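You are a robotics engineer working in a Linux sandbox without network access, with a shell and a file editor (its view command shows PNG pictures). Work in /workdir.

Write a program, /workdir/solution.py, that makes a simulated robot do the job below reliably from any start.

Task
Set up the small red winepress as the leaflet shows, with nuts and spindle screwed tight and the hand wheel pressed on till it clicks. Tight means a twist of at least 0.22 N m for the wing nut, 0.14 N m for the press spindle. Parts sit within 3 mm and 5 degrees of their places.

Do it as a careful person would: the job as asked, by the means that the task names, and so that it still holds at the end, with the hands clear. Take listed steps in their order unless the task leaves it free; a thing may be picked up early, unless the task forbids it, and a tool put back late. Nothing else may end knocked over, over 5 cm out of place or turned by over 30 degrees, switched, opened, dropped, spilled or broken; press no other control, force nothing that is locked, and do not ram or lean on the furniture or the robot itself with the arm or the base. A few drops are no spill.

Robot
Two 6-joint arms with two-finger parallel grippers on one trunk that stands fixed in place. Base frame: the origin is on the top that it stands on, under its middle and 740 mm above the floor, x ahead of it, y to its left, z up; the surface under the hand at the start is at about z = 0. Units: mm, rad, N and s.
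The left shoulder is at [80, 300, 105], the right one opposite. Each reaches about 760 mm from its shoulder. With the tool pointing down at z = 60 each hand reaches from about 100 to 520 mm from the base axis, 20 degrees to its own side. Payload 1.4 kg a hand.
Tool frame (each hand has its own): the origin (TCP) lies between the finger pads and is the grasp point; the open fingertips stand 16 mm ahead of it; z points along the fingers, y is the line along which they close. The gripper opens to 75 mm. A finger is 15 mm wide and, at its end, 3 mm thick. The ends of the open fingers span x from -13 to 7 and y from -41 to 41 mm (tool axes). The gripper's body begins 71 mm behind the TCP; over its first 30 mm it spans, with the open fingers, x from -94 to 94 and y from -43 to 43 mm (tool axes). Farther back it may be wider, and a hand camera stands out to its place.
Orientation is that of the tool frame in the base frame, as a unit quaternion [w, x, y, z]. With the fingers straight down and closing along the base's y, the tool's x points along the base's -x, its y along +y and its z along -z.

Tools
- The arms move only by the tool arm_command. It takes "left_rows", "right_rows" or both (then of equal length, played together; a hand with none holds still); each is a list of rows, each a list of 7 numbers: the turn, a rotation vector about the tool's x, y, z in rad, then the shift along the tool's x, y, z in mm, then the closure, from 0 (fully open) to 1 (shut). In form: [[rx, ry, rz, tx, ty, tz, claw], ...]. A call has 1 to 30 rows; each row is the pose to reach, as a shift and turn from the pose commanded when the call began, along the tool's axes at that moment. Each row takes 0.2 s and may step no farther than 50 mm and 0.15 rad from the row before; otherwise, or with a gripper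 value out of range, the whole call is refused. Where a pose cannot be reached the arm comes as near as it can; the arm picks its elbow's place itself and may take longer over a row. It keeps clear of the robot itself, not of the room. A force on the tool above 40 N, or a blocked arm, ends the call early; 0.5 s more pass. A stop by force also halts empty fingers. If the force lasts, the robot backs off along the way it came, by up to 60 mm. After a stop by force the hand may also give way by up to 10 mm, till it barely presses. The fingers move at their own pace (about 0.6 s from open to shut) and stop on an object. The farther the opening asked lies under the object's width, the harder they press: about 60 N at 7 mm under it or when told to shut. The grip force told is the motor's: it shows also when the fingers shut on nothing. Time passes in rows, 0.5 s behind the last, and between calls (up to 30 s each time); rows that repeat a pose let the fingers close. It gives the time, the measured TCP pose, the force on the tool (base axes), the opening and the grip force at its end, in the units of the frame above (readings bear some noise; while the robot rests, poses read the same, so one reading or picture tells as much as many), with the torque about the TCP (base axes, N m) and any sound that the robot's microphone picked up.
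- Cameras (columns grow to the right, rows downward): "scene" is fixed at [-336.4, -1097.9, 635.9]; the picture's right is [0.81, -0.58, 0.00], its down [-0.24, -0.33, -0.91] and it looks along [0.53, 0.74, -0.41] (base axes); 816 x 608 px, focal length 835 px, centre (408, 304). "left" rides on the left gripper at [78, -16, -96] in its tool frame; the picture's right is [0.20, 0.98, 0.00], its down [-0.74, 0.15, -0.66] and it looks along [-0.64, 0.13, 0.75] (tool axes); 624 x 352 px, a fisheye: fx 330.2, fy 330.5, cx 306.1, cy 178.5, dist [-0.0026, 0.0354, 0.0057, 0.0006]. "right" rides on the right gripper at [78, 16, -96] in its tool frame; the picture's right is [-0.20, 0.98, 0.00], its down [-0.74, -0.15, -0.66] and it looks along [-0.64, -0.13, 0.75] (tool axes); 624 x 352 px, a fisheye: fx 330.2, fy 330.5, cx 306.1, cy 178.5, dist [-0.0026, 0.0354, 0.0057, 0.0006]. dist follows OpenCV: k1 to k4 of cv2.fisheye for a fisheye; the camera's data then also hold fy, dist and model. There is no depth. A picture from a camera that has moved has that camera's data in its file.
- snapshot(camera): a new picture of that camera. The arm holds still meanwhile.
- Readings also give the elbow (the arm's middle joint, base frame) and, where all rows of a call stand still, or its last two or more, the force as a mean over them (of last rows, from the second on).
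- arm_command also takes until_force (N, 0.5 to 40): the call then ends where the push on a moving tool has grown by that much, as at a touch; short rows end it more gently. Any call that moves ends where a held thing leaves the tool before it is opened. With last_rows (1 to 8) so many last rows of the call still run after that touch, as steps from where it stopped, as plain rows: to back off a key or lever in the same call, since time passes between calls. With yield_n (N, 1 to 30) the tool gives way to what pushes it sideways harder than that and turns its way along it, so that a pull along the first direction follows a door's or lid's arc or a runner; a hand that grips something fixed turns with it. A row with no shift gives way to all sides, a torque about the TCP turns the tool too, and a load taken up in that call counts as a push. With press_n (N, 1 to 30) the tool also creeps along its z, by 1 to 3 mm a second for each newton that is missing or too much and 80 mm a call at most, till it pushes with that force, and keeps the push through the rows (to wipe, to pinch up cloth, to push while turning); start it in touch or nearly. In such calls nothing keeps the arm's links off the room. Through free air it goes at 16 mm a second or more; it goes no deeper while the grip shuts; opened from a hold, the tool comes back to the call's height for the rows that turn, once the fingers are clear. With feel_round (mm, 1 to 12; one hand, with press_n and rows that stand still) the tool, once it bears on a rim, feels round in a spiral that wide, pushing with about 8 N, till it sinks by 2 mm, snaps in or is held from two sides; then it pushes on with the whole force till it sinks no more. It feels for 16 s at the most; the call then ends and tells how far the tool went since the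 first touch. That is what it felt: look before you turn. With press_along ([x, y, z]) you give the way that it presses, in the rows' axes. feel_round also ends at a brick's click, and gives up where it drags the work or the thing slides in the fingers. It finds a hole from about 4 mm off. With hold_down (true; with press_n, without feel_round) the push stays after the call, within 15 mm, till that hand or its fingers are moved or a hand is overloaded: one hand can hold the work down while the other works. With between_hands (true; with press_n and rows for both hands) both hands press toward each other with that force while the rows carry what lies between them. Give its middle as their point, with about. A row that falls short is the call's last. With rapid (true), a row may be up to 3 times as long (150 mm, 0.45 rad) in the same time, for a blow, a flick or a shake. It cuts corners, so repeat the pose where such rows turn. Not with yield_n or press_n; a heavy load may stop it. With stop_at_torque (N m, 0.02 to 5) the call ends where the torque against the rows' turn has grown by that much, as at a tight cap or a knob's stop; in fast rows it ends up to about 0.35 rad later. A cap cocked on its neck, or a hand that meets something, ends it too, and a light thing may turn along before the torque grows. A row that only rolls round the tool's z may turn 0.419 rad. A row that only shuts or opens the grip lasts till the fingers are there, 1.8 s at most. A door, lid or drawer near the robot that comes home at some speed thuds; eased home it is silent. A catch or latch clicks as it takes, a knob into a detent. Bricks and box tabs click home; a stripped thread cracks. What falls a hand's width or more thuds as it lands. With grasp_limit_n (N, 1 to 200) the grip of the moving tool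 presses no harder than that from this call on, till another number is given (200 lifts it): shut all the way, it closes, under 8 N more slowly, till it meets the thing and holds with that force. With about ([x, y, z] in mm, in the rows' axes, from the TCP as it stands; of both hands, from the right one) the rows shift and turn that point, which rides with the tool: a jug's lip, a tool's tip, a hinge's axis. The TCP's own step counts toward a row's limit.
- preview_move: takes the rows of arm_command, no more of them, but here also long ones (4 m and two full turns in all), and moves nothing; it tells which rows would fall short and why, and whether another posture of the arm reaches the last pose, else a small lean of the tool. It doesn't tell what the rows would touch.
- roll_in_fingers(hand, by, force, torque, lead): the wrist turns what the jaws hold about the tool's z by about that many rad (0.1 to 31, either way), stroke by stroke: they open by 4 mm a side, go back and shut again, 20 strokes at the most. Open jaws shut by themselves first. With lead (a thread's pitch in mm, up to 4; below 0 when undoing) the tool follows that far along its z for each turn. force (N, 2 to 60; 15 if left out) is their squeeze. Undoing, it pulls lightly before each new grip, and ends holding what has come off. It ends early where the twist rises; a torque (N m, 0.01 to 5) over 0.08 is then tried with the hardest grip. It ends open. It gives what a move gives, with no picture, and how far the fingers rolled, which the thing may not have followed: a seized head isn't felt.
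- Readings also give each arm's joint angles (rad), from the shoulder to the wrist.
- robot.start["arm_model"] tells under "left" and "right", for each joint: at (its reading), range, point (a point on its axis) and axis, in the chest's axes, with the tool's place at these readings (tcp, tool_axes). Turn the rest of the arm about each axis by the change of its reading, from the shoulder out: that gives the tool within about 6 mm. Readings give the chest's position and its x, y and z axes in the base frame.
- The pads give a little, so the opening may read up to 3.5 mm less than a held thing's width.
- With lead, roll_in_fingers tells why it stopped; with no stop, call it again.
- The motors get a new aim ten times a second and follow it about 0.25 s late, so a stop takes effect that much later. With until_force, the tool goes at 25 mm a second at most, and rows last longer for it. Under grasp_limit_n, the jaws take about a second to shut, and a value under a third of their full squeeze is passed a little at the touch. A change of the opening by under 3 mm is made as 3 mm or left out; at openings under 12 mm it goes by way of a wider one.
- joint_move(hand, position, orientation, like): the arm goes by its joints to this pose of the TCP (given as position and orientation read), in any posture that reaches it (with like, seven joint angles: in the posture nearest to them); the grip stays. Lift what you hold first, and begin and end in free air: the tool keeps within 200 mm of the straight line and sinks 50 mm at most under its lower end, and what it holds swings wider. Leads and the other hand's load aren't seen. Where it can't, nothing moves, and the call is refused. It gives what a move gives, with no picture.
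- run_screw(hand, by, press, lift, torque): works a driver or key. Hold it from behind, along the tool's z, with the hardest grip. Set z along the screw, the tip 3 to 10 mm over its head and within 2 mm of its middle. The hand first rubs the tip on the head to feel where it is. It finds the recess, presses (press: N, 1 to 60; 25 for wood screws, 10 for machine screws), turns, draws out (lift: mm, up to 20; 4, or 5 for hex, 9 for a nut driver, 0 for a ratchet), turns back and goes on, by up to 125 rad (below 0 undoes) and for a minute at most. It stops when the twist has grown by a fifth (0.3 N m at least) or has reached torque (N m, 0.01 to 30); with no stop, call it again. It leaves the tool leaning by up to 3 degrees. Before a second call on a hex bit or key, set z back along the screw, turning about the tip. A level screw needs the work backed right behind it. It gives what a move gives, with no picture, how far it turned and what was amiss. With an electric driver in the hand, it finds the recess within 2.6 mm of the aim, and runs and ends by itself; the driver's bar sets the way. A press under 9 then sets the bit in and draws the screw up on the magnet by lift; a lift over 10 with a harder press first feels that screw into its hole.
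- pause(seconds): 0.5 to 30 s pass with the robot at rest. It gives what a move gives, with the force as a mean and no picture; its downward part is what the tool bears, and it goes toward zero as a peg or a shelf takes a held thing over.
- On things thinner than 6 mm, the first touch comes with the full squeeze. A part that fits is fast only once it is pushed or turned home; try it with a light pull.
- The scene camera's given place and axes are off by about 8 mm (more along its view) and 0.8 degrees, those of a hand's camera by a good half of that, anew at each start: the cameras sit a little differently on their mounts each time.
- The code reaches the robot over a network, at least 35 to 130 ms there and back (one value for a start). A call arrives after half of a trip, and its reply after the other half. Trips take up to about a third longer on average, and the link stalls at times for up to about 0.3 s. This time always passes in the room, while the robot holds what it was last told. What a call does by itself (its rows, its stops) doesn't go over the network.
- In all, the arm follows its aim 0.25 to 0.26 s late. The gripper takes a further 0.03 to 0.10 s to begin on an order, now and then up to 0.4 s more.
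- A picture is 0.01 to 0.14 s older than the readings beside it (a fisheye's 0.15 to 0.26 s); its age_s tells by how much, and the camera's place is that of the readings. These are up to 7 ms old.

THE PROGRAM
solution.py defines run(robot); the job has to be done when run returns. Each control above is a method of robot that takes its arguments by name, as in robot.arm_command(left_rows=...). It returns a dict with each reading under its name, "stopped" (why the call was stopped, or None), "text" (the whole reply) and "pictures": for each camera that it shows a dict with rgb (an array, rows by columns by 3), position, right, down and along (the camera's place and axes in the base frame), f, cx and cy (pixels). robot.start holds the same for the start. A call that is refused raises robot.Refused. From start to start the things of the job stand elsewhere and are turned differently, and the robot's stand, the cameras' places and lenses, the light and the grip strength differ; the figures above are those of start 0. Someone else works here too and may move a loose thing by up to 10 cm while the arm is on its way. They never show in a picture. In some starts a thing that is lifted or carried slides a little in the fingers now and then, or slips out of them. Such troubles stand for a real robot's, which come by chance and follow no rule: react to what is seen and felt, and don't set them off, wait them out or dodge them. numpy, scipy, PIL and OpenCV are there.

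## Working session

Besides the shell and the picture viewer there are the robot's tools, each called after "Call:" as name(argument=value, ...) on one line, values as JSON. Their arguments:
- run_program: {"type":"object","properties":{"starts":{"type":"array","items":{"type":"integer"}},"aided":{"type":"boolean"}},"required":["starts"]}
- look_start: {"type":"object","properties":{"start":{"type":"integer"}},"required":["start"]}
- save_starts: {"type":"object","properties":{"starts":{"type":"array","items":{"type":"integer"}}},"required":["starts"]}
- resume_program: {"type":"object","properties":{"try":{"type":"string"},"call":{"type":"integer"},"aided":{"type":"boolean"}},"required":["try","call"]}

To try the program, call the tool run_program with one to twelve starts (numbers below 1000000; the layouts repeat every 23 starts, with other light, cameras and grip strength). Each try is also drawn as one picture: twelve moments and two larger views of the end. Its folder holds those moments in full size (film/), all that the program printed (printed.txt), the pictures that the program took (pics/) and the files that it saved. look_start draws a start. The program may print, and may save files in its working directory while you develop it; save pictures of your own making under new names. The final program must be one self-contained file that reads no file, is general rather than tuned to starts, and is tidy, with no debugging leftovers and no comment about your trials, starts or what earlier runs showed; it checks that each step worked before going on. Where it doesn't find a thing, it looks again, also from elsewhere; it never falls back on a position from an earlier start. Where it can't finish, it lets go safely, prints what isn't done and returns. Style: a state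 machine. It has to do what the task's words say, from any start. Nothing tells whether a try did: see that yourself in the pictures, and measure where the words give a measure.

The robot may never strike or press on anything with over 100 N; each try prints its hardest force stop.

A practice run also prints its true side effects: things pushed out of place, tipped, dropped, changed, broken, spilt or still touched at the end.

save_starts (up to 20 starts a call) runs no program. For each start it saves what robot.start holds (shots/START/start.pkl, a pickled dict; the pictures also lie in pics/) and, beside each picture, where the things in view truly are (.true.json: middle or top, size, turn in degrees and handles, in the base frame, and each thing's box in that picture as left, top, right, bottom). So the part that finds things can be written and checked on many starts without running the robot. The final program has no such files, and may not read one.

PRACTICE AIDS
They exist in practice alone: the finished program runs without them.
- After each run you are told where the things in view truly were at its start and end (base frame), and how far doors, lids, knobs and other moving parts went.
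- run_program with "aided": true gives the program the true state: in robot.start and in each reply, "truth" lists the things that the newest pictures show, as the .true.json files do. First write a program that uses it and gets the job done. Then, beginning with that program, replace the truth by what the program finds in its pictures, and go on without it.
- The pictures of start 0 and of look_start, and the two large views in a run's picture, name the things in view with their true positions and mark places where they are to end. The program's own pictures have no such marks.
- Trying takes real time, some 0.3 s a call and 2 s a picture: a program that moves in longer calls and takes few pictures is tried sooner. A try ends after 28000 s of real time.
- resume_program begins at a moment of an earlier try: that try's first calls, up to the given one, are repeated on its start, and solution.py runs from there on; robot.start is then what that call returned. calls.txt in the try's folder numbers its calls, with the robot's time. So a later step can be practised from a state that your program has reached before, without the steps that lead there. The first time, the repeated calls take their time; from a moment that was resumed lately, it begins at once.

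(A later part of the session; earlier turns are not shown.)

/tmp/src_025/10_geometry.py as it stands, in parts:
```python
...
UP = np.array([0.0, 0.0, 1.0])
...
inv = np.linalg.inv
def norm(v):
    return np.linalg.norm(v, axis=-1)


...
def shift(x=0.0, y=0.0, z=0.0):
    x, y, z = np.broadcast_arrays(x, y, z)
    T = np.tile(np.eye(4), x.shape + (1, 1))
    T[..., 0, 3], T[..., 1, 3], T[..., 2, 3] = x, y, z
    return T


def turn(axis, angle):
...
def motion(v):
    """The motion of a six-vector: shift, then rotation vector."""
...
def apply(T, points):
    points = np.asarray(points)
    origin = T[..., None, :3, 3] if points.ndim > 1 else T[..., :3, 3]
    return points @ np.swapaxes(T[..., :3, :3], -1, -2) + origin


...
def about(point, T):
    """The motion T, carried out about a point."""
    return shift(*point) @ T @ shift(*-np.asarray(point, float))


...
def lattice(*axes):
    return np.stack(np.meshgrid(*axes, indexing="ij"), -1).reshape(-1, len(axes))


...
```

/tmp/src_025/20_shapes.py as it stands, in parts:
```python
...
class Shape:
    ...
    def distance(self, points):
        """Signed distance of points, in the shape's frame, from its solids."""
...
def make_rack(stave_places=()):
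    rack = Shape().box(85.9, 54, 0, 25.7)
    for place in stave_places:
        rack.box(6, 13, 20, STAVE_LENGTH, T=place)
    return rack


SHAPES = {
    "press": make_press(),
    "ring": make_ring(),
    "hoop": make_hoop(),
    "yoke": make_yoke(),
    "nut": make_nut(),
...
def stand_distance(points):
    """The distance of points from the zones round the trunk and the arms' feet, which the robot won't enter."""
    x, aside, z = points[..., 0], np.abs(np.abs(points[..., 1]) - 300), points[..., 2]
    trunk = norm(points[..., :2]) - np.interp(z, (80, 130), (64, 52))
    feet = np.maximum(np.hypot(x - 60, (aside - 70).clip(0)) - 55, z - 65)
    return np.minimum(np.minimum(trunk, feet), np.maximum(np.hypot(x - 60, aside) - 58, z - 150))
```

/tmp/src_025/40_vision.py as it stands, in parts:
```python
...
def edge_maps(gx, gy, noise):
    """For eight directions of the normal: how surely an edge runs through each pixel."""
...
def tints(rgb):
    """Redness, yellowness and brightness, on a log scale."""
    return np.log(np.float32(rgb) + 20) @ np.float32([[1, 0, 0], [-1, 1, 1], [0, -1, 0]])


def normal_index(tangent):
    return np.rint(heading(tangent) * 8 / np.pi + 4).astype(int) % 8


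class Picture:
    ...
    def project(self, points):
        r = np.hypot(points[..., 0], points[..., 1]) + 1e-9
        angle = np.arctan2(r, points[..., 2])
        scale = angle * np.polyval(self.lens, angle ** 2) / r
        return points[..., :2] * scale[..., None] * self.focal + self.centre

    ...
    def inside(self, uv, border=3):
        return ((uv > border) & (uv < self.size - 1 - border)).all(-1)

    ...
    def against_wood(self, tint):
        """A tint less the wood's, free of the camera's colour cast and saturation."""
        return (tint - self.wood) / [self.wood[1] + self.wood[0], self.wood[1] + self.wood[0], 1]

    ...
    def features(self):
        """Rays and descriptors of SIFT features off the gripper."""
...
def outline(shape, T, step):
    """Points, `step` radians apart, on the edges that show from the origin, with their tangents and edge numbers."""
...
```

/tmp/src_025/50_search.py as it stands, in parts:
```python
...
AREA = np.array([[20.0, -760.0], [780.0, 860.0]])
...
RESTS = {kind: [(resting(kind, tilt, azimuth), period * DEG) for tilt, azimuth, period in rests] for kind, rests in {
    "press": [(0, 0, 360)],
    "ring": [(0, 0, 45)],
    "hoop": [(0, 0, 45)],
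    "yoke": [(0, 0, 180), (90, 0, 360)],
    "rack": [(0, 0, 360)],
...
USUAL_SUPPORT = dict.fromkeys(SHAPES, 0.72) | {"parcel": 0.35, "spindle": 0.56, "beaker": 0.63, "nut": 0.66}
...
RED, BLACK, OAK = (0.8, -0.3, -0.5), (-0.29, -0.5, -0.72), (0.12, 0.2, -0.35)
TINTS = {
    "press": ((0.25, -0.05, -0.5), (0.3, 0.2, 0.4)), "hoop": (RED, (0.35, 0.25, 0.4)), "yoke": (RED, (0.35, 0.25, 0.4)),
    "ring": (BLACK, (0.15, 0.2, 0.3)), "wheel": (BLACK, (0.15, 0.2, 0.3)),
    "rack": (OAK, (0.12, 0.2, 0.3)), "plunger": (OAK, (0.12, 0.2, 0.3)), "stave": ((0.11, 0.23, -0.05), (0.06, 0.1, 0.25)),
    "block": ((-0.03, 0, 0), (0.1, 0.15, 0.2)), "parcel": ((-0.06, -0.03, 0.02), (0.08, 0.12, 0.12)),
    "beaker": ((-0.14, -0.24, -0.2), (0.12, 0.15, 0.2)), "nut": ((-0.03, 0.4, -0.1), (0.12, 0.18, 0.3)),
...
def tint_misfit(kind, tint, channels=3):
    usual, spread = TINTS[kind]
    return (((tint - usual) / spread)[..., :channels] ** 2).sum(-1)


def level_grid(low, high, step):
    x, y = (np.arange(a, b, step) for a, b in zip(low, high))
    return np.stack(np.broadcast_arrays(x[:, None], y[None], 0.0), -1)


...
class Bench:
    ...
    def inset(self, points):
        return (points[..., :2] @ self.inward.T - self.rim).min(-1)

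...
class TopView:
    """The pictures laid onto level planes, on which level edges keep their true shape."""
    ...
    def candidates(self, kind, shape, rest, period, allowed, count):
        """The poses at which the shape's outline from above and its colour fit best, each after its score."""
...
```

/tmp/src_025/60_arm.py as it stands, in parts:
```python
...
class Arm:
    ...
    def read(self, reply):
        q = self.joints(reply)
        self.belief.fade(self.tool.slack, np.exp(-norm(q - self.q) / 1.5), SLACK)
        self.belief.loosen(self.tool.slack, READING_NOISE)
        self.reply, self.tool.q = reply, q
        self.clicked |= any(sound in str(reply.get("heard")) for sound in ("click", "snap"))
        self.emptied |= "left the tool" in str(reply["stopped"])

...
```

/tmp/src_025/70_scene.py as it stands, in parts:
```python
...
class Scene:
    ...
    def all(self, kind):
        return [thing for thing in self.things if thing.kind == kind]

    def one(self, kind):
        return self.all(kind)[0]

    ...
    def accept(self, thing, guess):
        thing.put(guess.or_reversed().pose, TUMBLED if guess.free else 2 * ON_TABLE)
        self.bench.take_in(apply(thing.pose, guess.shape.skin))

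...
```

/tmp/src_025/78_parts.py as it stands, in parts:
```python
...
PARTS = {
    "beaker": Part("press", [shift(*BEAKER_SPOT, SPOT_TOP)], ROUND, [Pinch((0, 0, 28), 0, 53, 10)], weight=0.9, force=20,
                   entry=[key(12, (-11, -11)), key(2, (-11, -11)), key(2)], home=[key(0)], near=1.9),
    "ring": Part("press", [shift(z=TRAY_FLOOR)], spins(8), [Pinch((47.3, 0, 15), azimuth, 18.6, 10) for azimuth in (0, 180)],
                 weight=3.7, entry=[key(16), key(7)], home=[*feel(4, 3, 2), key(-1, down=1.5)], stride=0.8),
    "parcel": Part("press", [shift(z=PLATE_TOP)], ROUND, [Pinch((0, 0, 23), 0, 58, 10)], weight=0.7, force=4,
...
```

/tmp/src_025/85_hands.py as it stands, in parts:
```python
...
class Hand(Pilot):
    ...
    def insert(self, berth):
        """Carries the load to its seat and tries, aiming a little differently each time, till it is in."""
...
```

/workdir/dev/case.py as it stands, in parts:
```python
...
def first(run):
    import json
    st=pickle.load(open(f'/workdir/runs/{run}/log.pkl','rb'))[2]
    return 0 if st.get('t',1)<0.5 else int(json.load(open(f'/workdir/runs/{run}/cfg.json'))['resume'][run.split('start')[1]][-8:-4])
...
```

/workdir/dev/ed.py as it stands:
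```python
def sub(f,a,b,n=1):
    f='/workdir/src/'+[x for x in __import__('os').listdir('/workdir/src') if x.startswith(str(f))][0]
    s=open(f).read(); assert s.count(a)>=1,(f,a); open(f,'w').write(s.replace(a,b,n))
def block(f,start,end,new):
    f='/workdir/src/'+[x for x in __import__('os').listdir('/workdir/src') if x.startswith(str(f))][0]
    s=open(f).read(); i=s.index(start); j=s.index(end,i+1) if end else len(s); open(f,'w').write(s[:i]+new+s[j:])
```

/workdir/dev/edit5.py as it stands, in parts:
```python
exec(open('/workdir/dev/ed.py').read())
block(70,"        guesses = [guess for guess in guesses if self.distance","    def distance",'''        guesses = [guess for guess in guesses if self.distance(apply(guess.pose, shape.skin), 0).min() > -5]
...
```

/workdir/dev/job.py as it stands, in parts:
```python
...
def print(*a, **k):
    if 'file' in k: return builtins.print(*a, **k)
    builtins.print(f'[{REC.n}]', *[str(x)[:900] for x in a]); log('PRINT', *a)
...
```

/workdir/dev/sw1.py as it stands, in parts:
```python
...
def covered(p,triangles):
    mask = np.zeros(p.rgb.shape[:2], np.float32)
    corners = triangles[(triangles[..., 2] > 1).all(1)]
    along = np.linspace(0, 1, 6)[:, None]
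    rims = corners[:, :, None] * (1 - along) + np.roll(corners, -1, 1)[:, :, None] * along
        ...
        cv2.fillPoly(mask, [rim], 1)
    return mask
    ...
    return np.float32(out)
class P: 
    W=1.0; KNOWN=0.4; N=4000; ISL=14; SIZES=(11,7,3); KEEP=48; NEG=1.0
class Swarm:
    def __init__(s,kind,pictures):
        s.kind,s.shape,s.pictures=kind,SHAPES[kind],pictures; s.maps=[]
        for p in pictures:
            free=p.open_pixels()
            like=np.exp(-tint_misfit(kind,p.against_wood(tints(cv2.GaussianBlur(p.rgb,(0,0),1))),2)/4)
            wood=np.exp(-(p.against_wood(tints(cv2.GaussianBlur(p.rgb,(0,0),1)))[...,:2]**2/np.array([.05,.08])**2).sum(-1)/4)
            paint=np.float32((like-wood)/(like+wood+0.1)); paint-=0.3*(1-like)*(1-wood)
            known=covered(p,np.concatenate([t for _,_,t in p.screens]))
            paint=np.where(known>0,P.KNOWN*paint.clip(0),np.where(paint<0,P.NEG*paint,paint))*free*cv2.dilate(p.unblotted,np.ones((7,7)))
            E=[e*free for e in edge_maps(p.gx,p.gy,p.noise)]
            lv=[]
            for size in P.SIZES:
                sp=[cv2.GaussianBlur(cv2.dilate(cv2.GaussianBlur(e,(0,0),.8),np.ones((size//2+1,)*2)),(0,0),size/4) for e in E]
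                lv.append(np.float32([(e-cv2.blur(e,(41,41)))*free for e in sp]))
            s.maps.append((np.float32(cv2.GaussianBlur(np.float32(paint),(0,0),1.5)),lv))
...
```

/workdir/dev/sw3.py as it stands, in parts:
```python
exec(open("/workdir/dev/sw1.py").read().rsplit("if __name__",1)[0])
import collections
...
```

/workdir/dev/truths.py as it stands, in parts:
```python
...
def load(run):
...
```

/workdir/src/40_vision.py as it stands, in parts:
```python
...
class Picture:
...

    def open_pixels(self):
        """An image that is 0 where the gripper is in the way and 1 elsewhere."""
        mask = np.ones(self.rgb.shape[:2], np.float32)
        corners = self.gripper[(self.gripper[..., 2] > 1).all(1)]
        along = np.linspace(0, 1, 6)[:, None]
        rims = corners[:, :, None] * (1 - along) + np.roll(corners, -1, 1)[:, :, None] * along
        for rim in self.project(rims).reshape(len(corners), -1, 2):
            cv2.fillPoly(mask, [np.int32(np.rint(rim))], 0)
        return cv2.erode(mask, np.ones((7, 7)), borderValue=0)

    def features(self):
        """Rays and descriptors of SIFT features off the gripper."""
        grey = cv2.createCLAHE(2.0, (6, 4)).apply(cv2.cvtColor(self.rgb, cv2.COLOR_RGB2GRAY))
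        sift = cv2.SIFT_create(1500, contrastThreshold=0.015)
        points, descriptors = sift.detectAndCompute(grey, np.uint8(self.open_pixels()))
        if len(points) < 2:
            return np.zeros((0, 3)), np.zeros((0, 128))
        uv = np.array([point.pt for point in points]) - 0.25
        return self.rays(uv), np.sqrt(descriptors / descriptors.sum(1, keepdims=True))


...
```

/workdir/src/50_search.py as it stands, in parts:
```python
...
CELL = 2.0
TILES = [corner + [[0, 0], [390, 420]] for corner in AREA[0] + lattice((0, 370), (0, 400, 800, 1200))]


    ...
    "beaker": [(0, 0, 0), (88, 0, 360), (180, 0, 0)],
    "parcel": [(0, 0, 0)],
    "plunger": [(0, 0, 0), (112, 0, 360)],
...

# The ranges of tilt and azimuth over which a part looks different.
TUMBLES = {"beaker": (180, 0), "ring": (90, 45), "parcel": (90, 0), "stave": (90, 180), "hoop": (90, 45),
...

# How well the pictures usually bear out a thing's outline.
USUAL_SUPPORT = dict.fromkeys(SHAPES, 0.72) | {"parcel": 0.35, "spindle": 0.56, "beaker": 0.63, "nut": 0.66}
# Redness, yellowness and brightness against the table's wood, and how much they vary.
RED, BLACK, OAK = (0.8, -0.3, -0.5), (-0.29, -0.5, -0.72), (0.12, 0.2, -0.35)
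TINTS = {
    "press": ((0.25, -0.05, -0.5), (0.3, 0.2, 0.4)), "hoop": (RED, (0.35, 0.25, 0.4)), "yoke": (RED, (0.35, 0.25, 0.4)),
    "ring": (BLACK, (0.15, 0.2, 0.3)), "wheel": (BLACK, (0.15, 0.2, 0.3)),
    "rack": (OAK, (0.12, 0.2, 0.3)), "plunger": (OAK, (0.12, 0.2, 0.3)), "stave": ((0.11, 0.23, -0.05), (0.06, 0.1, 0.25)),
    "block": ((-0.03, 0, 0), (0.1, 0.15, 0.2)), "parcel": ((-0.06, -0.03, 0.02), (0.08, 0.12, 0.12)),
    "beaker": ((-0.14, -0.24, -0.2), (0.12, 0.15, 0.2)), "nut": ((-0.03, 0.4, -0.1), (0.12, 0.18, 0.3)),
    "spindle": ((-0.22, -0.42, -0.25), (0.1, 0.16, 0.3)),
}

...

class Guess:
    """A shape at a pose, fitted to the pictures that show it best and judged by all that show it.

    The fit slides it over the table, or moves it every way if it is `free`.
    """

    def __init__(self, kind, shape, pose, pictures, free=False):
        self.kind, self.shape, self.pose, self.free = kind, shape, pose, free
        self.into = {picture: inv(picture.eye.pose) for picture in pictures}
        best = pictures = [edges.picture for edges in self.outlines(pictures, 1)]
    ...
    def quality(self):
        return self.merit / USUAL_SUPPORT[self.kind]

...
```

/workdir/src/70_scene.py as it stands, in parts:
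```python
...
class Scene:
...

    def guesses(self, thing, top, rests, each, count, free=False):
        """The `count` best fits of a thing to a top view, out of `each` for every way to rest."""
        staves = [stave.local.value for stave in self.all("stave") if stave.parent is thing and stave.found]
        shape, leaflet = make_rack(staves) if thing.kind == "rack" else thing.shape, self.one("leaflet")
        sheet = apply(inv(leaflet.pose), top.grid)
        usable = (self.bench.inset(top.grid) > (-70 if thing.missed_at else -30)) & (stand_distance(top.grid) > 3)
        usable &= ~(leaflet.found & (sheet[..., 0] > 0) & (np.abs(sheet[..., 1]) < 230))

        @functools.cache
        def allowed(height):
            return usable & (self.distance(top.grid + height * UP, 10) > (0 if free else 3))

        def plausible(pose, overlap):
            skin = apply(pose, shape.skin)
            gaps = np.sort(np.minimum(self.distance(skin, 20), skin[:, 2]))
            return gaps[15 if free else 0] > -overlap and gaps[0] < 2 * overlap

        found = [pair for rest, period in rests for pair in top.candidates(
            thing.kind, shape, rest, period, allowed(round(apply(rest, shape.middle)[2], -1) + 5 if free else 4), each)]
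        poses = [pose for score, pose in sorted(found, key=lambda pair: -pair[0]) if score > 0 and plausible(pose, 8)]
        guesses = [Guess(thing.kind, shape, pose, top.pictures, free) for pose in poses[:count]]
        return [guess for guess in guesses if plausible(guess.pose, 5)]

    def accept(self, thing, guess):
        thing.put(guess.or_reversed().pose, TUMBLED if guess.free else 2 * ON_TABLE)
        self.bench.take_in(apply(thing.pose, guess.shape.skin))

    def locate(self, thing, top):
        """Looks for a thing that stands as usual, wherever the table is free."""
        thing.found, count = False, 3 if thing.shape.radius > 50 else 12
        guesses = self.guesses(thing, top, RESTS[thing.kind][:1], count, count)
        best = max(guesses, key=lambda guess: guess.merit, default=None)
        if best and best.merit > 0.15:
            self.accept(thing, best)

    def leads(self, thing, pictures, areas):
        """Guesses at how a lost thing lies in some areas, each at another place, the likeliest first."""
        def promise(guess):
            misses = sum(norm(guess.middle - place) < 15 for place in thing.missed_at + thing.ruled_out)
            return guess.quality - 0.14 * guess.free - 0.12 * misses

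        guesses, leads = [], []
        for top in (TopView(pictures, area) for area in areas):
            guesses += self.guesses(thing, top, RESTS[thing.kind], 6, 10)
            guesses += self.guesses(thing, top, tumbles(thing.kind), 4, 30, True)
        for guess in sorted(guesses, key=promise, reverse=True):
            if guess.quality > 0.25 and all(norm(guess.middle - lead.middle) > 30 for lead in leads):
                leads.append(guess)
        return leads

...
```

View /workdir/v/a.png

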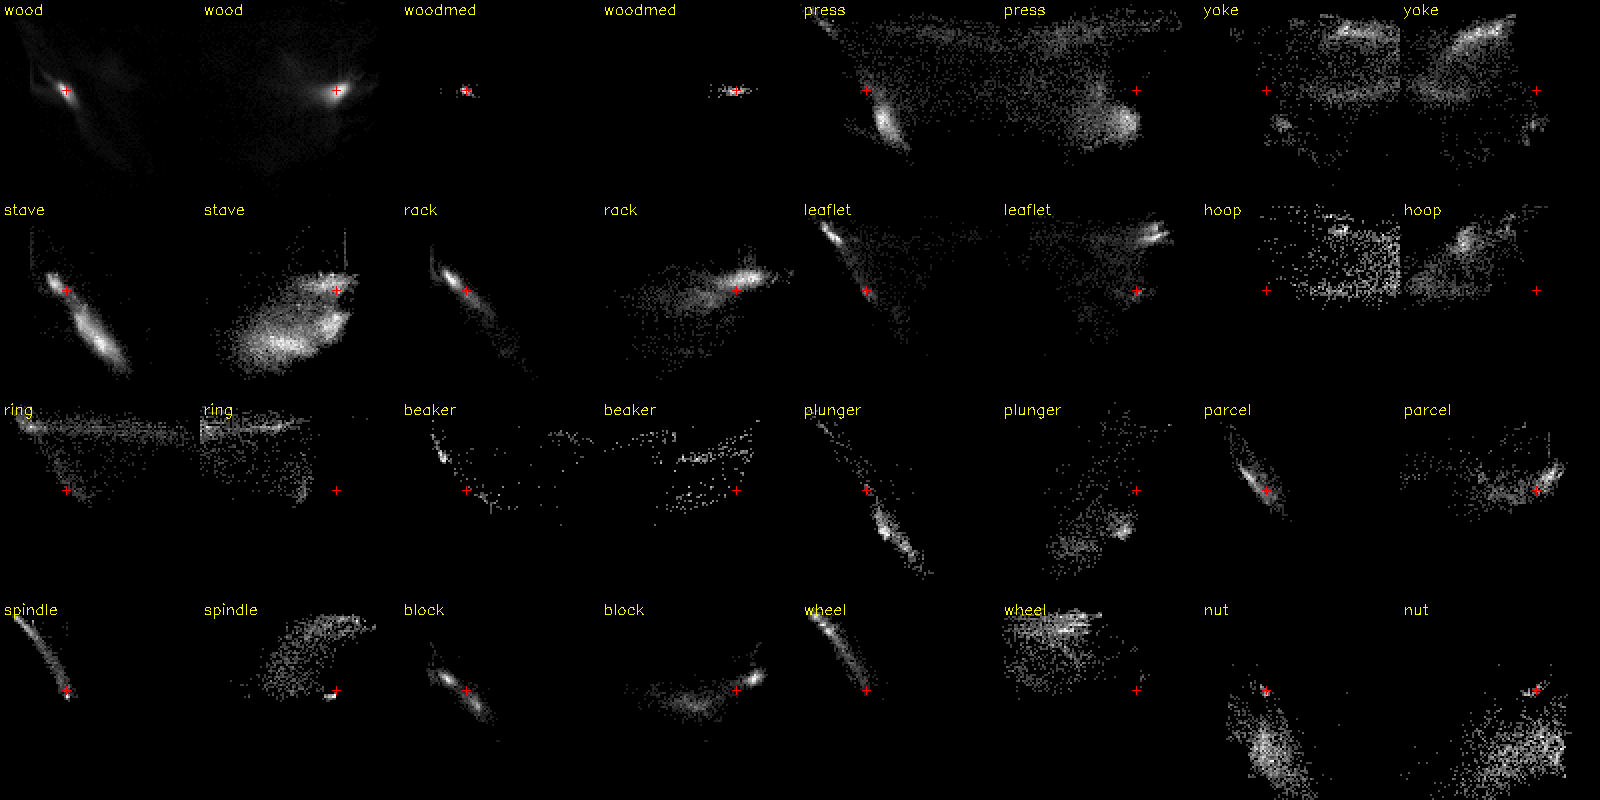

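```bash
cd /workdir; python3 - <<'EOF'
s=open('dev/sw1.py').read()
s=s.replace("class P: ","TINTS['stave']=((0.23,0.43,-0.3),(0.11,0.16,0.35)); TINTS['plunger']=((0.18,0.36,-0.3),(0.12,0.2,0.3)); TINTS['nut']=((0,0.5,-0.1),(0.13,0.22,0.3))\nclass P: ")
s=s.replace("np.array([.05,.08])","np.array([.06,.08])")
s=s.replace("paint=np.float32((like-wood)/(like+wood+0.1)); paint-=0.3*(1-like)*(1-wood)","paint=np.float32((like-wood-0.08)/(like+wood+0.08))")
open('dev/sw1.py','w').write(s)
EOF
export OMP_NUM_THREADS=1 OPENBLAS_NUM_THREADS=1; (timeout 550 python3 dev/sw1.py stave > v/o1.txt &  timeout 550 python3 dev/sw1.py ring parcel hoop plunger yoke beaker > v/o2.txt; wait); cat v/o1.txt v/o2.txt | cut -c1-150
```

```text
105_0248 stave 2+0s OK(t90,z6) s1.14 q0.78 z7 t90 | xx s0.57 q0.16 z42 t16
105_0476 stave 1+0s OK(t102,z21) s0.96 q0.67 z21 t102
105_0629 stave 1+0s OK(t90,z6) s1.16 q0.74 z7 t89 | OK(t83,z13) s0.88 q0.68 z13 t82
105_0662 stave 1+0s OK(t90,z6) s1.36 q0.76 z6 t90 | xx s0.45 q0.17 z41 t51
105_0718 stave 1+0s OK(t83,z13) s0.66 q0.72 z12 t84 | xx s0.50 q0.36 z19 t78 | xx s0.27 q0.08 z63 t49
107_0471 stave 1+0s OK(t90,z32) s0.75 q0.67 z33 t90
107_0631 stave 1+0s OK(t0,z45) s1.11 q0.60 z44 t0 | xx s0.49 q0.39 z28 t136 | xx s0.37 q0.04 z68 t94
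107_0787 stave 1+0s OK(t90,z6) s1.27 q0.73 z6 t90 | OK(t0,z45) s1.16 q0.60 z44 t0
108_0615 stave 1+0s OK(t90,z6) s1.06 q0.86 z6 t90 | xx s0.43 q0.31 z92 t8 | xx s0.47 q0.19 z44 t12
108_0718 stave 1+0s OK(t30,z60) s0.96 q0.83 z59 t29
108_0868 stave 1+0s OK(t30,z60) s1.15 q0.80 z60 t29 | OK(t7,z51) s0.65 q0.25 z57 t152
108_1008 stave 1+0s OK(t22,z69) s0.97 q0.60 z68 t22 | OK(t7,z51) s0.47 q0.18 z44 t41 | xx s0.45 q-0.13 z73 t21
108_1092 stave 1+0s OK(t81,z21) s1.07 q0.92 z21 t81 | xx s0.69 q0.67 z68 t22
108_1173 stave 1+0s OK(t0,z71) s1.02 q0.60 z70 t0 | xx s0.52 q0.31 z33 t71 | xx s0.55 q0.22 z37 t79
108_1270 stave 1+0s OK(t81,z21) s1.09 q0.79 z21 t81 | OK(t8,z71) s0.95 q0.58 z70 t8
108_1351 stave 1+0s OK(t81,z21) s0.94 q0.76 z21 t81 | OK(t0,z71) s0.88 q0.43 z69 t10
108_1462 stave 1+0s OK(t0,z51) s0.66 q0.71 z49 t0 | OK(t106,z19) s0.56 q0.48 z18 t78 | xx s0.53 q0.15 z46 t34
108_1571 stave 1+0s OK(t90,z6) s1.25 q0.90 z6 t91 | OK(t106,z19) s0.78 q0.73 z19 t75
109_0731 stave 1+0s OK(t90,z6) s1.38 q0.71 z5 t91
109_0826 stave 1+0s OK(t80,z21) s0.82 q0.80 z21 t81 | xx s0.40 q0.31 z33 t91 | xx s0.44 q0.21 z69 t16
109_0933 stave 1+0s OK(t90,z6) s1.31 q0.81 z5 t90 | xx s0.44 q0.22 z36 t94
109_1087 stave 1+0s OK(t90,z6) s1.36 q0.81 z6 t91 | xx s0.89 q0.35 z35 t61
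109_1176 stave 1+0s OK(t90,z6) s1.42 q0.84 z6 t90 | OK(t90,z6) s1.35 q0.78 z6 t90
109_1367 stave 1+0s OK(t90,z6) s1.35 q0.84 z6 t90 | OK(t6,z51) s0.81 q0.60 z50 t6
110_0460 stave 1+0s OK(t79,z14) s1.18 q0.58 z14 t80
110_0569 stave 1+0s OK(t110,z28) s0.98 q0.77 z28 t70 | xx s0.54 q0.32 z47 t60
110_0780 stave 1+0s OK(t79,z21) s1.25 q0.83 z21 t79 | OK(t109,z27) s0.99 q0.77 z26 t70
110_0805 stave 1+0s OK(t109,z27) s1.31 q0.77 z27 t70 | OK(t79,z14) s1.51 q0.74 z14 t79
110_0853 stave 1+0s OK(t90,z6) s1.34 q0.84 z6 t90 | xx s0.52 q0.43 z6 t90
110_1235 stave 1+0s OK(t109,z27) s0.95 q0.80 z27 t70 | OK(t0,z51) s0.61 q0.34 z55 t4
111_0475 stave 1+0s OK(t90,z6) s1.28 q0.90 z6 t90 | xx s0.33 q0.26 z30 t80 | xx s0.36 q0.20 z50 t106
111_0562 stave 1+0s OK(t90,z13) s1.11 q0.96 z13 t89
111_0672 stave 1+0s OK(t90,z6) s0.94 q0.84 z5 t90 | xx s0.44 q-0.01 z44 t28
111_0983 stave 1+0s OK(t90,z6) s1.28 q0.76 z6 t91 | OK(t90,z12) s1.22 q0.74 z12 t91
112_0584 stave 1+0s OK(t90,z6) s1.40 q0.79 z6 t90
112_0702 stave 1+0s OK(t90,z6) s0.69 q0.89 z6 t90 | xx s0.56 q0.01 z50 t48 | xx s0.55 q-0.48 z140 t14
112_0870 stave 1+0s OK(t90,z6) s1.14 q0.90 z6 t90 | OK(t90,z6) s1.53 q0.82 z6 t90
112_0986 stave 1+0s OK(t90,z6) s1.17 q0.74 z6 t90 | xx s0.55 q0.22 z44 t17
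114_0455 stave 1+0s OK(t36,z62) s0.93 q0.79 z62 t35 | xx s0.48 q0.28 z47 t6
114_0704 stave 1+0s OK(t36,z62) s0.80 q0.84 z61 t35 | OK(t7,z51) s0.75 q0.57 z50 t6 | OK(t0,z51) s0.96 q0.57 z50 t2
114_0937 stave 1+0s OK(t90,z6) s1.13 q0.81 z6 t91 | OK(t35,z62) s0.78 q0.78 z62 t34
114_1027 stave 1+0s OK(t6,z51) s0.88 q0.83 z50 t7 | OK(t0,z51) s0.67 q0.72 z50 t0 | OK(t99,z28) s0.79 q0.60 z27 t98
114_1130 stave 1+0s OK(t99,z28) s0.72 q0.69 z29 t99 | OK(t0,z51) s0.74 q0.52 z61 t0 | xx s0.56 q0.37 z74 t8
114_1232 stave 1+0s OK(t6,z51) s0.70 q0.86 z50 t6 | OK(t98,z27) s0.78 q0.66 z27 t98 | OK(t0,z51) s0.79 q0.44 z62 t0
114_1321 stave 1+0s OK(t90,z6) s1.46 q0.80 z6 t89 | OK(t98,z27) s1.01 q0.59 z27 t99
114_1551 stave 1+0s OK(t6,z51) s0.73 q0.75 z50 t6 | OK(t98,z27) s0.71 q0.60 z28 t98 | xx s0.53 q0.37 z71 t0
105_0097 ring 1+1s OK(t0,z11) s1.68 q0.83 z12 t0
105_0154 parcel 1+0s OK(t0,z18) s0.82 q1.11 z17 t1 | xx s0.31 q-0.79 z128 t116
105_0187 parcel 1+0s OK(t0,z18) s0.73 q1.05 z16 t1
105_0983 hoop 1+1s OK(t0,z9) s1.72 q0.96 z9 t1
105_1015 hoop 1+1s OK(t0,z9) s1.62 q0.99 z9 t1
105_1076 plunger 1+1s OK(t26,z45) s1.31 q0.83 z45 t26
105_1140 yoke 1+1s OK(t0,z7) s1.83 q1.12 z7 t0
106_0067 beaker 1+1s OK(t12,z24) s1.45 q0.90 z24 t11 | xx s0.99 q0.36 z129 t144
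106_0142 ring 1+1s OK(t0,z11) s1.71 q0.90 z11 t0
106_0173 ring 1+1s OK(t9,z20) s0.93 q0.87 z21 t8
107_0069 beaker 1+1s OK(t0,z20) s1.63 q0.95 z20 t5
107_0341 ring 1+1s OK(t0,z11) s1.40 q0.75 z11 t0
107_0404 parcel 1+0s OK(t0,z18) s0.91 q1.14 z17 t179
107_1482 hoop 1+1s OK(t0,z9) s1.49 q0.86 z7 t0
107_1541 plunger 1+1s OK(t33,z46) s1.21 q0.73 z46 t33
107_1625 yoke 1+1s OK(t0,z14) s1.58 q0.96 z14 t1
108_0058 beaker 1+0s OK(t0,z20) s1.51 q1.05 z20 t1
108_0089 beaker 1+0s OK(t88,z25) s1.04 q0.63 z26 t83
108_0126 beaker 1+1s OK(t88,z25) s1.22 q0.62 z22 t88
108_0280 beaker 1+1s OK(t88,z25) s1.35 q0.60 z24 t89
108_0332 ring 1+1s OK(t0,z11) s1.55 q1.10 z12 t0
108_0386 parcel 1+0s OK(t0,z18) s0.97 q1.35 z16 t1
109_0384 ring 1+1s OK(t0,z11) s1.65 q0.99 z12 t0
109_0416 ring 1+1s OK(t0,z11) s1.64 q1.00 z11 t0
109_0475 parcel 1+0s OK(t0,z18) s0.77 q0.96 z17 t0
109_1667 hoop 1+0s OK(t0,z9) s1.30 q0.85 z9 t0
109_1728 plunger 1+0s OK(t0,z33) s1.69 q0.90 z33 t0
109_1771 plunger 1+0s xx s0.26 q0.10 z28 t115 | xx s0.21 q0.09 z36 t102 | xx s0.23 q0.08 z51 t32
110_0068 beaker 1+0s OK(t0,z20) s1.43 q0.92 z20 t0
110_0336 ring 1+1s OK(t8,z20) s1.50 q0.91 z20 t8
110_0390 parcel 1+0s OK(t0,z18) s0.90 q1.24 z17 t180
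111_0068 beaker 1+1s OK(t0,z20) s1.60 q1.00 z20 t0
111_0362 ring 1+1s OK(t0,z11) s1.69 q1.09 z12 t0
111_0418 parcel 1+1s xx s1.01 q0.93 z33 t16
111_1709 hoop 1+1s OK(t0,z9) s1.56 q1.08 z8 t0
112_0298 ring 1+1s OK(t0,z11) s1.61 q1.04 z12 t0
112_0352 parcel 1+0s OK(t90,z29) s0.52 q0.94 z28 t91 | xx s0.50 q0.54 z28 t93
113_0060 beaker 1+0s OK(t0,z20) s1.16 q1.08 z20 t1
113_0091 beaker 1+1s OK(t25,z27) s1.01 q0.97 z27 t25 | xx s0.61 q0.32 z46 t95
113_0168 ring 1+1s OK(t4,z15) s1.55 q0.95 z15 t4
114_0069 beaker 1+0s OK(t88,z25) s0.86 q0.56 z25 t84
114_0096 beaker 1+0s OK(t88,z25) s1.11 q0.68 z23 t89
114_0129 beaker 1+0s OK(t88,z25) s1.14 q0.63 z22 t89
114_0335 ring 1+1s OK(t0,z11) s1.67 q0.87 z11 t0
114_0395 parcel 1+1s OK(t0,z18) s0.68 q1.02 z16 t1
```

```bash
cd /workdir; sed -n 110,215p src/20_shapes.py; python3 - <<'EOF'
import sys,glob; sys.path.insert(0,'dev')
from truths import load
for run in ['025_start105','025_start107','025_start109','025_start111','025_start112']:
    L=load(run); seen={}
    for i in range(len(L)):
        r=L[i][2]
        if isinstance(r,dict) and r.get('truth'):
            for t in r['truth']:
                if 'stave' in t['name'] and 'oak' in t['name'] and t['centre'][2]>90: seen[tuple(round(c/10) for c in t['centre'][:2])]=t.get('tilt')
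    print(run,seen)
EOF
```

```text
SLOT_RADIUS, RING_HEIGHT, STAVE_LENGTH = 47.4, 22.0, 90.0
HOOP_SKIRT, YOKE_HEIGHT, PLUNGER_HEIGHT, PARCEL_HEIGHT = 13.0, 14.0, 66.0, 36.0
SHANK_LENGTH, HEX_TOP, PEG_TOP = 48.1, 64.2, 78.0
LEAFLET_LEAN = turn(1, -60 * DEG)
RACK_PLACES = [shift(x, y, 6.0) for x in (-64.5, -21.5, 21.5, 64.5) for y in (-29.25, 29.25)]


def make_press():
    press = Shape().lathe([(78, 52), (78, 66), (74, 66), (74, TRAY_FLOOR)], 48)
    press.lathe([(37.4, TRAY_FLOOR), (37.4, PLATE_TOP)], 8)
    press.tube(0, 78, 0, TRAY_FLOOR).tube(74, 78, 52, 66).box(15, 103, 33, 48)
    for y in (-POST_Y, POST_Y):
        press.lathe([(7.4, 48), (7.4, SHOULDER_Z), (4, SHOULDER_Z), (4, STUD_TOP)], 20, (0, y))
        press.tube(0, 7.4, 48, SHOULDER_Z, (0, y)).tube(0, 4, SHOULDER_Z, STUD_TOP, (0, y))
    press.box(15, 8.6, 51, 63, (93, 0), turn(2, -135 * DEG))
    press.box(96.6, 115.6, 0, BOARD_TOP, (-27, -8))
    for radius in (28.5, 30.5):
        press.mark(polygon(radius, BOARD_TOP, 32, BEAKER_SPOT))
    return press


def make_ring():
    ring = Shape().lathe([(56.6, 0), (56.6, RING_HEIGHT), (38, RING_HEIGHT), (38, 0)], 8, closed=True)
    for k in range(8):
        ring.mark(rectangle(6.3, 13.3, RING_HEIGHT, (SLOT_RADIUS, 0)), turn(2, k * np.pi / 4))
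    return ring.tube(39, 59, 0, RING_HEIGHT)


def make_hoop():
    profile = [(57.9, 0), (57.9, 17), (42.9, 17), (42.9, HOOP_SKIRT), (54.5, HOOP_SKIRT), (54.5, 0)]
    return Shape().lathe(profile, 8, closed=True, unseen=(3, 4, 5)).tube(44, 60, 0, 17)


def make_plunger():
    profile = [(36.5, 0), (36.5, 10.9), (13.95, 11.9), (13.95, 63.5), (13.3, 64), (13.85, 64), (13.85, PLUNGER_HEIGHT)]
    return Shape().lathe(profile, 32, unseen=(4, 5)).tube(0, 36.5, 0, 11).tube(0, 14, 0, PLUNGER_HEIGHT)


def make_yoke():
    yoke = Shape().box(104.7, 13.9, 0, YOKE_HEIGHT).mark(polygon(7.9, YOKE_HEIGHT, 16))
    for x in (-POST_Y, POST_Y):
        yoke.mark(polygon(4.9, YOKE_HEIGHT, 16, (x, 0)))
    return yoke


def make_nut():
    nut = Shape().lathe([(8.4, 0), (8.4, 11.1), (4.2, 11.1), (4.2, 0)], 20, closed=True)
    wing = np.array([(7.3, 3), (18.8, 8.4), (18.8, 21.8), (12, 21.8), (7.3, 11.6)])
    for angle in (0, np.pi):
        faces = [np.c_[wing, np.full(5, side)] for side in (-1.8, 1.8)]
        nut.loft(faces, T=turn(2, angle) @ turn(0, np.pi / 2))
    return nut.tube(0, 8.4, 0, 11.1).brick(18.8, 1.8, 7, 21.8)


def make_spindle():
    spindle = Shape().lathe([(6.9, 0), (6.9, SHANK_LENGTH)], 20).tube(0, 7, 0, PEG_TOP)
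    spindle.lathe([(13, SHANK_LENGTH), (13, HEX_TOP)], 6).tube(0, 14, SHANK_LENGTH, HEX_TOP)
    return spindle.lathe([(4, HEX_TOP), (4, PEG_TOP - 1)], 20)


def make_wheel():
    profile = [(29, 2), (29, 12), (25, 14), (23, WEB_TOP), (11, WEB_TOP), (9, 14), (5.3, 14), (5.3, 0)]
    return Shape().lathe(profile, 32, closed=True, unseen=(7,)).tube(0, 29, 0, 13)


def make_rack(stave_places=()):
    rack = Shape().box(85.9, 54, 0, 25.7)
    for place in stave_places:
        rack.box(6, 13, 20, STAVE_LENGTH, T=place)
    return rack


SHAPES = {
    "press": make_press(),
    "ring": make_ring(),
    "hoop": make_hoop(),
    "yoke": make_yoke(),
    "nut": make_nut(),
    "spindle": make_spindle(),
    "wheel": make_wheel(),
    "stave": Shape().loft([rectangle(3.6, 10.6, 0), rectangle(6, 13, 2.4), rectangle(6, 13, STAVE_LENGTH)])
                    .brick(6, 13, 0, STAVE_LENGTH),
    "beaker": Shape().lathe([(25.5, 0), (27.1, 40), (24, 40), (22, 4)], 32, unseen=(3,)).tube(0, 26.5, 0, 40),
    "parcel": Shape().lathe([(25.4, 0), (29.1, 7.6), (29.2, 28.4), (25.4, PARCEL_HEIGHT)])
                     .tube(0, 29, 0, PARCEL_HEIGHT),
    "plunger": make_plunger(),
    "block": Shape().box(26.8, 26.8, 0, 34).mark(polygon(8, 34, 16)),
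    "rack": make_rack(),
    "leaflet": Shape().box(168, 211, -3, 0, (168, 0), LEAFLET_LEAN).brick(168, 211, -40, 0, (168, 0), LEAFLET_LEAN),
}

FINGER_SECTIONS = ((-71, -65, -8, 4.5, 25), (-60, -65, 7, 5, 25), (-51, -64.8, 6.5, 3.35, 24.4),
                   (-10.5, -28.8, 6.5, 0.8, 7.6), (16, -5.1, 6.5, -0.1, 2.9))


def make_finger(side, sections, grown=0.0):
    """Sections along the tool's z give the finger's back, front, inner and outer faces."""
    rings = np.array([[(front + grown, outer + grown, z), (0.6 * back if z < 16 else back, outer + grown, z),
                       (back - grown, inner - grown, z), (front + grown, inner - grown, z)]
                      for z, back, front, inner, outer in sections], float) * [1, side, 1]
    rings[-1, :, 2] += grown
    return Shape().loft(rings[:, ::side], unseen=(0,))


FINGERS = {side: make_finger(side, FINGER_SECTIONS[2:]) for side in (1, -1)}
THICK_FINGERS = {side: make_finger(side, FINGER_SECTIONS, 1.5) for side in (1, -1)}
025_start105 {(40, 24): 2, (38, 20): 1, (39, 20): 1, (39, 21): 0, (38, 21): 2, (35, 19): 0, (30, 24): 0, (31, 24): 1, (32, 21): 0, (37, 35): 21, (32, 28): 0, (32, 27): 0}
025_start107 {(40, 24): 1, (30, 24): 0, (28, 55): 1, (39, 20): 1, (39, 21): 0, (37, 55): 1, (39, 27): 0, (32, 27): 0, (32, 28): 0, (40, 37): 18, (35, 28): 1, (35, 29): 1, (38, 27): 2}
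025_start109 {(39, -8): 0, (45, -12): 30, (40, -12): 2, (40, -11): 1, (39, -15): 0, (39, -14): 0, (25, 25): 2, (35, -16): 0, (36, -16): 0, (36, -15): 3, (35, -6): 0, (36, -6): 5, (33, -6): 17, (34, -6): 8, (34, -7): 20, (35, -7): 8, (32, -7): 1, (32, -8): 1, (33, -15): 179, (33, -14): 180, (32, -14): 178, (32, -15): 179}
025_start111 {(39, -13): 1, (38, -13): 1, (39, -12): 1, (40, -16): 1, (39, -19): 1, (35, -21): 0, (31, -16): 178, (30, -16): 180, (32, -20): 3, (32, -19): 0, (38, -19): 1}
025_start112 {(34, -7): 1, (34, -8): 0, (35, -11): 0, (35, -10): 1, (34, -14): 0, (33, -14): 0, (30, -16): 0, (26, -14): 2, (27, -14): 0}
```

```bash
cd /workdir; cat dev/ed.py; cat > /tmp/e1.py <<'EOF'
exec(open('/workdir/dev/ed.py').read())
block(40,'    def open_pixels(self):','    def features(self):','''    def covered(self, triangles):
        """An image that is 1 where some triangles are in the way and 0 elsewhere."""
        mask = np.zeros(self.rgb.shape[:2], np.float32)
        corners = triangles[(triangles[..., 2] > 1).all(1)]
        along = np.linspace(0, 1, 6)[:, None]
        rims = corners[:, :, None] * (1 - along) + np.roll(corners, -1, 1)[:, :, None] * along
        for rim in self.project(rims).reshape(len(corners), 18, 2):
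            cv2.fillPoly(mask, [np.int32(np.rint(rim))], 1)
        return mask

    def open_pixels(self):
        """An image that is 0 on the gripper and at the border, and 1 elsewhere."""
        return cv2.erode(1 - self.covered(self.gripper), np.ones((7, 7)), borderValue=0)

    def pixels(self, uv):
        """The rows and columns that are nearest to some places."""
        return tuple((uv[..., k] + 0.5).clip(0, self.size[k] - 1).astype(int) for k in (1, 0))

''')
sub(50,'''TILES = [corner + [[0, 0], [390, 420]] for corner in AREA[0] + lattice((0, 370), (0, 400, 800, 1200))]
''','')
block(50,'# The ranges of tilt and azimuth','# How well the pictures usually','')
sub(50,'"parcel": [(0, 0, 0)],','"parcel": [(0, 0, 0), (90, 0, 180)],')
sub(50,'''    "rack": (OAK, (0.12, 0.2, 0.3)), "plunger": (OAK, (0.12, 0.2, 0.3)), "stave": ((0.11, 0.23, -0.05), (0.06, 0.1, 0.25)),
''','''    "rack": ((0.12, 0.2, -0.35), (0.12, 0.2, 0.3)), "plunger": (OAK, (0.12, 0.2, 0.3)), "stave": (OAK, (0.11, 0.16, 0.35)),
''')
sub(50,'(0.12, 0.2, -0.35)\nTINTS','(0.2, 0.39, -0.3)\nTINTS')
sub(50,'"nut": ((-0.03, 0.4, -0.1), (0.12, 0.18, 0.3)),','"nut": ((-0.01, 0.47, -0.1), (0.13, 0.22, 0.3)),')
sub(50,'(0.1, 0.16, 0.3)),\n}','(0.1, 0.16, 0.3)), "table": ((0, 0, 0), (0.06, 0.08, 0.2)),\n}')
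sub(50,'''class Guess:
''','''def sphere(count):
    """Directions that are spread evenly."""
    k = np.arange(count) + 0.5
    return (turn(2, 2.4 * k) @ turn(1, np.arccos(1 - 2 * k / count)))[:, :3, 2]


class Swarm:
    """Flocks of poses of a fallen part, which climb to where the pictures show its colour and its outline."""

    SIGHTS = sphere(300)
    BLURS = (11, 7, 3)
    ROUNDS = ((0, 5, 48), (0, 4, 24), (1, 3, 24), (1, 2.5, 12), (1, 2, 12), (2, 1.5, 6), (2, 1, 4), (2, 0.7, 2))

    def __init__(self, kind, pictures):
        self.kind, self.shape, self.random = kind, SHAPES[kind], np.random.default_rng(0)
        self.sketches = np.array([self.sketch(sight) for sight in self.SIGHTS])
        self.views = [(picture, inv(picture.eye.pose), *self.maps(picture)) for picture in pictures]

    def sketch(self, sight):
        """The two ends of 32 dashes on the outline that shows from one side, and some points of the skin."""
        points, tangents, _ = outline(self.shape, shift(*-self.shape.middle - 250 * sight), 0.006)
        chosen = np.linspace(0, len(points) - 1, 32).astype(int)
        return np.r_[points[chosen], (points + tangents)[chosen], self.shape.skin[::10]]

    def maps(self, picture):
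        """How much each pixel speaks for the part: by its tint and, for each blur and direction, by its edges."""
        tint, free = picture.against_wood(tints(cv2.GaussianBlur(picture.rgb, (0, 0), 1))), picture.open_pixels()
        own, wood = (np.exp(-tint_misfit(kind, tint, 2) / 4) for kind in (self.kind, "table"))
        paint = (own - wood - 0.08) / (own + wood + 0.08) * free * cv2.dilate(picture.unblotted, np.ones((7, 7)))
        known = picture.covered(np.concatenate([triangles for _, _, triangles in picture.screens]))
        sharp = [cv2.GaussianBlur(edge * free, (0, 0), 0.8) for edge in edge_maps(picture.gx, picture.gy, picture.noise)]
        spread = (cv2.GaussianBlur(cv2.dilate(edge, np.ones((blur // 2 + 1,) * 2)), (0, 0), blur / 4)
                  for blur in self.BLURS for edge in sharp)
        edges = np.array([np.int8(100 * free * (edge - cv2.blur(edge, (41, 41)))) for edge in spread])
        return np.float32(cv2.GaussianBlur(np.where(known, 0.4 * paint.clip(0), paint), (0, 0), 1.5)), edges

    def colour(self, points):
        return sum(paint[picture.pixels(picture.project(apply(into, points)))] for picture, into, paint, _ in self.views)

    def score(self, poses, level):
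        total = np.zeros(len(poses))
        for picture, into, paint, edges in self.views:
            middles = apply(into @ poses, self.shape.middle)
            shown = picture.inside(picture.project(middles), -30)
            T = into @ poses[shown]
            sights = (middles[shown, None] @ T[:, :3, :3])[:, 0]
            starts, ends, skin = np.split(picture.project(apply(T, self.sketches[(sights @ self.SIGHTS.T).argmin(1)])), [32, 64], 1)
            total[shown] += edges[(8 * level + normal_index(ends - starts), *picture.pixels(starts))].mean(1) / 100
            total[shown] += (0.35 - 0.1 * level) * paint[picture.pixels(skin)].mean(1)
        return total

    def over_table(self, poses):
        lowest = (poses[..., 2, :3] @ self.shape.skin.T + poses[..., 2, 3:]).min(-1)
        return shift(z=-lowest.clip(None, 0)) @ poses

    def flock(self, seeds):
        """The best of many poses that put the skin on one of the seeds; half of them are near some way to rest."""
        random, rests = self.random, [rest for rest, _ in RESTS[self.kind]]
        leans = motion(random.normal(0, [0, 0, 0, 0.15, 0.15, 0], (2000, 6))) @ random.choice(rests, 2000)
        tumbles = turn(0, np.arccos(random.uniform(-1, 1, 2000))) @ turn(2, random.uniform(-np.pi, np.pi, 2000))
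        turns = turn(2, random.uniform(-np.pi, np.pi, 4000)) @ np.r_[leans, tumbles]
        anchors = apply(turns, random.choice(self.shape.skin, (4000, 1)))[:, 0]
        poses = self.over_table(shift(*(random.choice(seeds, 4000) - anchors).T) @ turns)
        return poses[np.argsort(-self.score(poses, 0))[:48]]

    def flocks(self, points, count):
        """Flocks round those of the points that have the part's colour most."""
        colour = self.colour(points) - points[:, 2] / 300
        left = colour.copy()
        for _ in range(count):
            if left.max(initial=0) > 0.1:
                near = norm(points - points[left.argmax()]) < 30
                yield self.flock(points[near & (colour > 0.6 * left.max())])
                left[near] = 0

    def climb(self, poses, gaps):
        """The best poses that a flock gets to, with their scores; `gaps` tells how far points are from other things."""
        spread = (self.shape.skin - self.shape.middle) ** 2
        sizes = np.r_[1, 1, 1, 1 / (1.3 * np.sqrt(spread.sum(1).mean() - spread.mean(0)))]
        for level, step, count in self.ROUNDS:
            moves = self.random.normal(0, step * sizes, (len(poses), 24, 6)) * (self.random.random((len(poses), 24, 6)) < 0.6)
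            moves[:, 0] = 0
            tried = self.over_table(poses[:, None] @ about(self.shape.middle, motion(moves)))
            scores = self.score(tried.reshape(-1, 4, 4), level).reshape(-1, 24)
            poses = tried[np.arange(len(tried)), scores.argmax(1)]
            gap = gaps(apply(poses, self.shape.skin[::3]))
            scores = scores.max(1) - 0.3 * (-gap - 2).clip(0).mean(1) - 0.01 * (gap.min(1) - 4).clip(0)
            best = np.argsort(-scores)[:count]
            poses, scores = poses[best], scores[best]
        return list(zip(scores, poses))


class Guess:
''')
sub(50,"return self.merit / USUAL_SUPPORT[self.kind]","return self.merit / max(USUAL_SUPPORT[self.kind], 0.48)")
block(70,'    def guesses(self, thing, top','    def accept(self','''    def gaps(self, points):
        """How far points are from the table and the things."""
        return np.minimum(self.distance(points, 60), points[..., 2])

    def on_bench(self, thing, points):
        """Which points are over the part of the table on which a thing may be."""
        leaflet = self.one("leaflet")
        sheet = apply(inv(leaflet.pose), points * [1, 1, 0])
        usable = (self.bench.inset(points) > (-70 if thing.missed_at else -30)) & (stand_distance(points) > 3)
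        return usable & ~(leaflet.found & (sheet[..., 0] > 0) & (np.abs(sheet[..., 1]) < 230))

    def resting_guesses(self, thing, top, rests, count):
        """The best fits to a top view of a thing that rests on the free table."""
        staves = [stave.local.value for stave in self.all("stave") if stave.parent is thing and stave.found]
        shape = make_rack(staves) if thing.kind == "rack" else thing.shape
        allowed = self.on_bench(thing, top.grid) & (self.distance(top.grid + 4 * UP, 10) > 3)

        def overlap(pose):
            return -self.distance(apply(pose, shape.skin), 20).min()

        found = [pair for rest, period in rests for pair in top.candidates(thing.kind, shape, rest, period, allowed, count)]
        poses = [pose for score, pose in sorted(found, key=lambda pair: -pair[0]) if score > 0 and overlap(pose) < 8]
        guesses = [Guess(thing.kind, shape, pose, top.pictures) for pose in poses[:count]]
        return [guess for guess in guesses if overlap(guess.pose) < 5]

    def tumbled_guesses(self, thing, pictures, area, count):
        """The best fits of a part that may lean on other things or lie on top of them."""
        swarm = Swarm(thing.kind, pictures)
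        points = (level_grid(*area, 5)[:, :, None] + np.arange(4, 200, 5)[:, None] * UP).reshape(-1, 3)
        points = points[swarm.colour(points) > 0.3]
        gaps = self.gaps(points)
        points = points[(gaps > 1) & (gaps < 2 * thing.shape.radius) & self.on_bench(thing, points)]
        found = [pair for flock in swarm.flocks(points, count) for pair in swarm.climb(flock, self.gaps)]
        found.sort(key=lambda pair: -pair[0])
        guesses = [Guess(thing.kind, thing.shape, pose, pictures, True) for _, pose in found[:count]]
        gaps = [np.sort(self.gaps(apply(guess.pose, thing.shape.skin))) for guess in guesses]
        return [guess for guess, gap in zip(guesses, gaps) if gap[0] < 10 and gap[15] > -5 and gap[90] > 2]

''')
sub(70,"guesses = self.guesses(thing, top, RESTS[thing.kind][:1], count, count)","guesses = self.resting_guesses(thing, top, RESTS[thing.kind][:1], count)")
block(70,'    def leads(self','        for guess in sorted(guesses, key=promise','''    def leads(self, thing, pictures, area):
        """Guesses at how a lost thing lies in an area, each at another place, the likeliest first."""
        def promise(guess):
            misses = sum(norm(guess.middle - place) < 15 for place in thing.missed_at + thing.ruled_out)
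            return guess.quality - 0.1 * guess.free - 0.12 * misses

        count, leads = 30 if area is AREA else 14, []
        guesses = self.resting_guesses(thing, TopView(pictures, area), RESTS[thing.kind], count)
        guesses += self.tumbled_guesses(thing, pictures, area, count) if thing.kind in PARTS else []
''')
EOF
python3 /tmp/e1.py; sed -n 75,163p src/10_geometry.py | grep -v '^$' | sed -n 1,22p
```

```text
def sub(f,a,b,n=1):
    f='/workdir/src/'+[x for x in __import__('os').listdir('/workdir/src') if x.startswith(str(f))][0]
    s=open(f).read(); assert s.count(a)>=1,(f,a); open(f,'w').write(s.replace(a,b,n))
def block(f,start,end,new):
    f='/workdir/src/'+[x for x in __import__('os').listdir('/workdir/src') if x.startswith(str(f))][0]
    s=open(f).read(); i=s.index(start); j=s.index(end,i+1) if end else len(s); open(f,'w').write(s[:i]+new+s[j:])
def between(A, B, part):
    """Poses on the straight way from A to B."""
    return A @ motion(np.multiply.outer(part, six_vector(inv(A) @ B)))
def heading(v):
    return np.arctan2(v[..., 1], v[..., 0])
def angle_between(a, b):
    return np.arccos(np.clip((unit(a) * unit(b)).sum(-1), -1, 1))
def wrap(angle, period=2 * np.pi):
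    return (angle + period / 2) % period - period / 2
def lattice(*axes):
    return np.stack(np.meshgrid(*axes, indexing="ij"), -1).reshape(-1, len(axes))
def span(reach, step):
    n = int(round(reach / step))
    return np.arange(-n, n + 1) * float(step)
# ---------------------------------------------------------------------------
# Kinematics. `side` is +1 for the left arm and -1 for the right one.
# ---------------------------------------------------------------------------
JOINT_AXIS = (2, 1, 1, 1, 0, 2)
JOINT_LOW = np.array([-2.5, -1.535, 0.36, -1.535, -1.45, -2.059])
JOINT_HIGH = np.array([2.5, 2.059, 3.054, 1.535, 1.45, 2.059])
TCP_OFFSET = np.array([44.0, 0.0, 166.3])
LINK_MASSES = ((1, (0, 0, 132), 1.4), (2, (-55, 0, 125), 1.0), (3, (0, 0, 50), 0.45),
```

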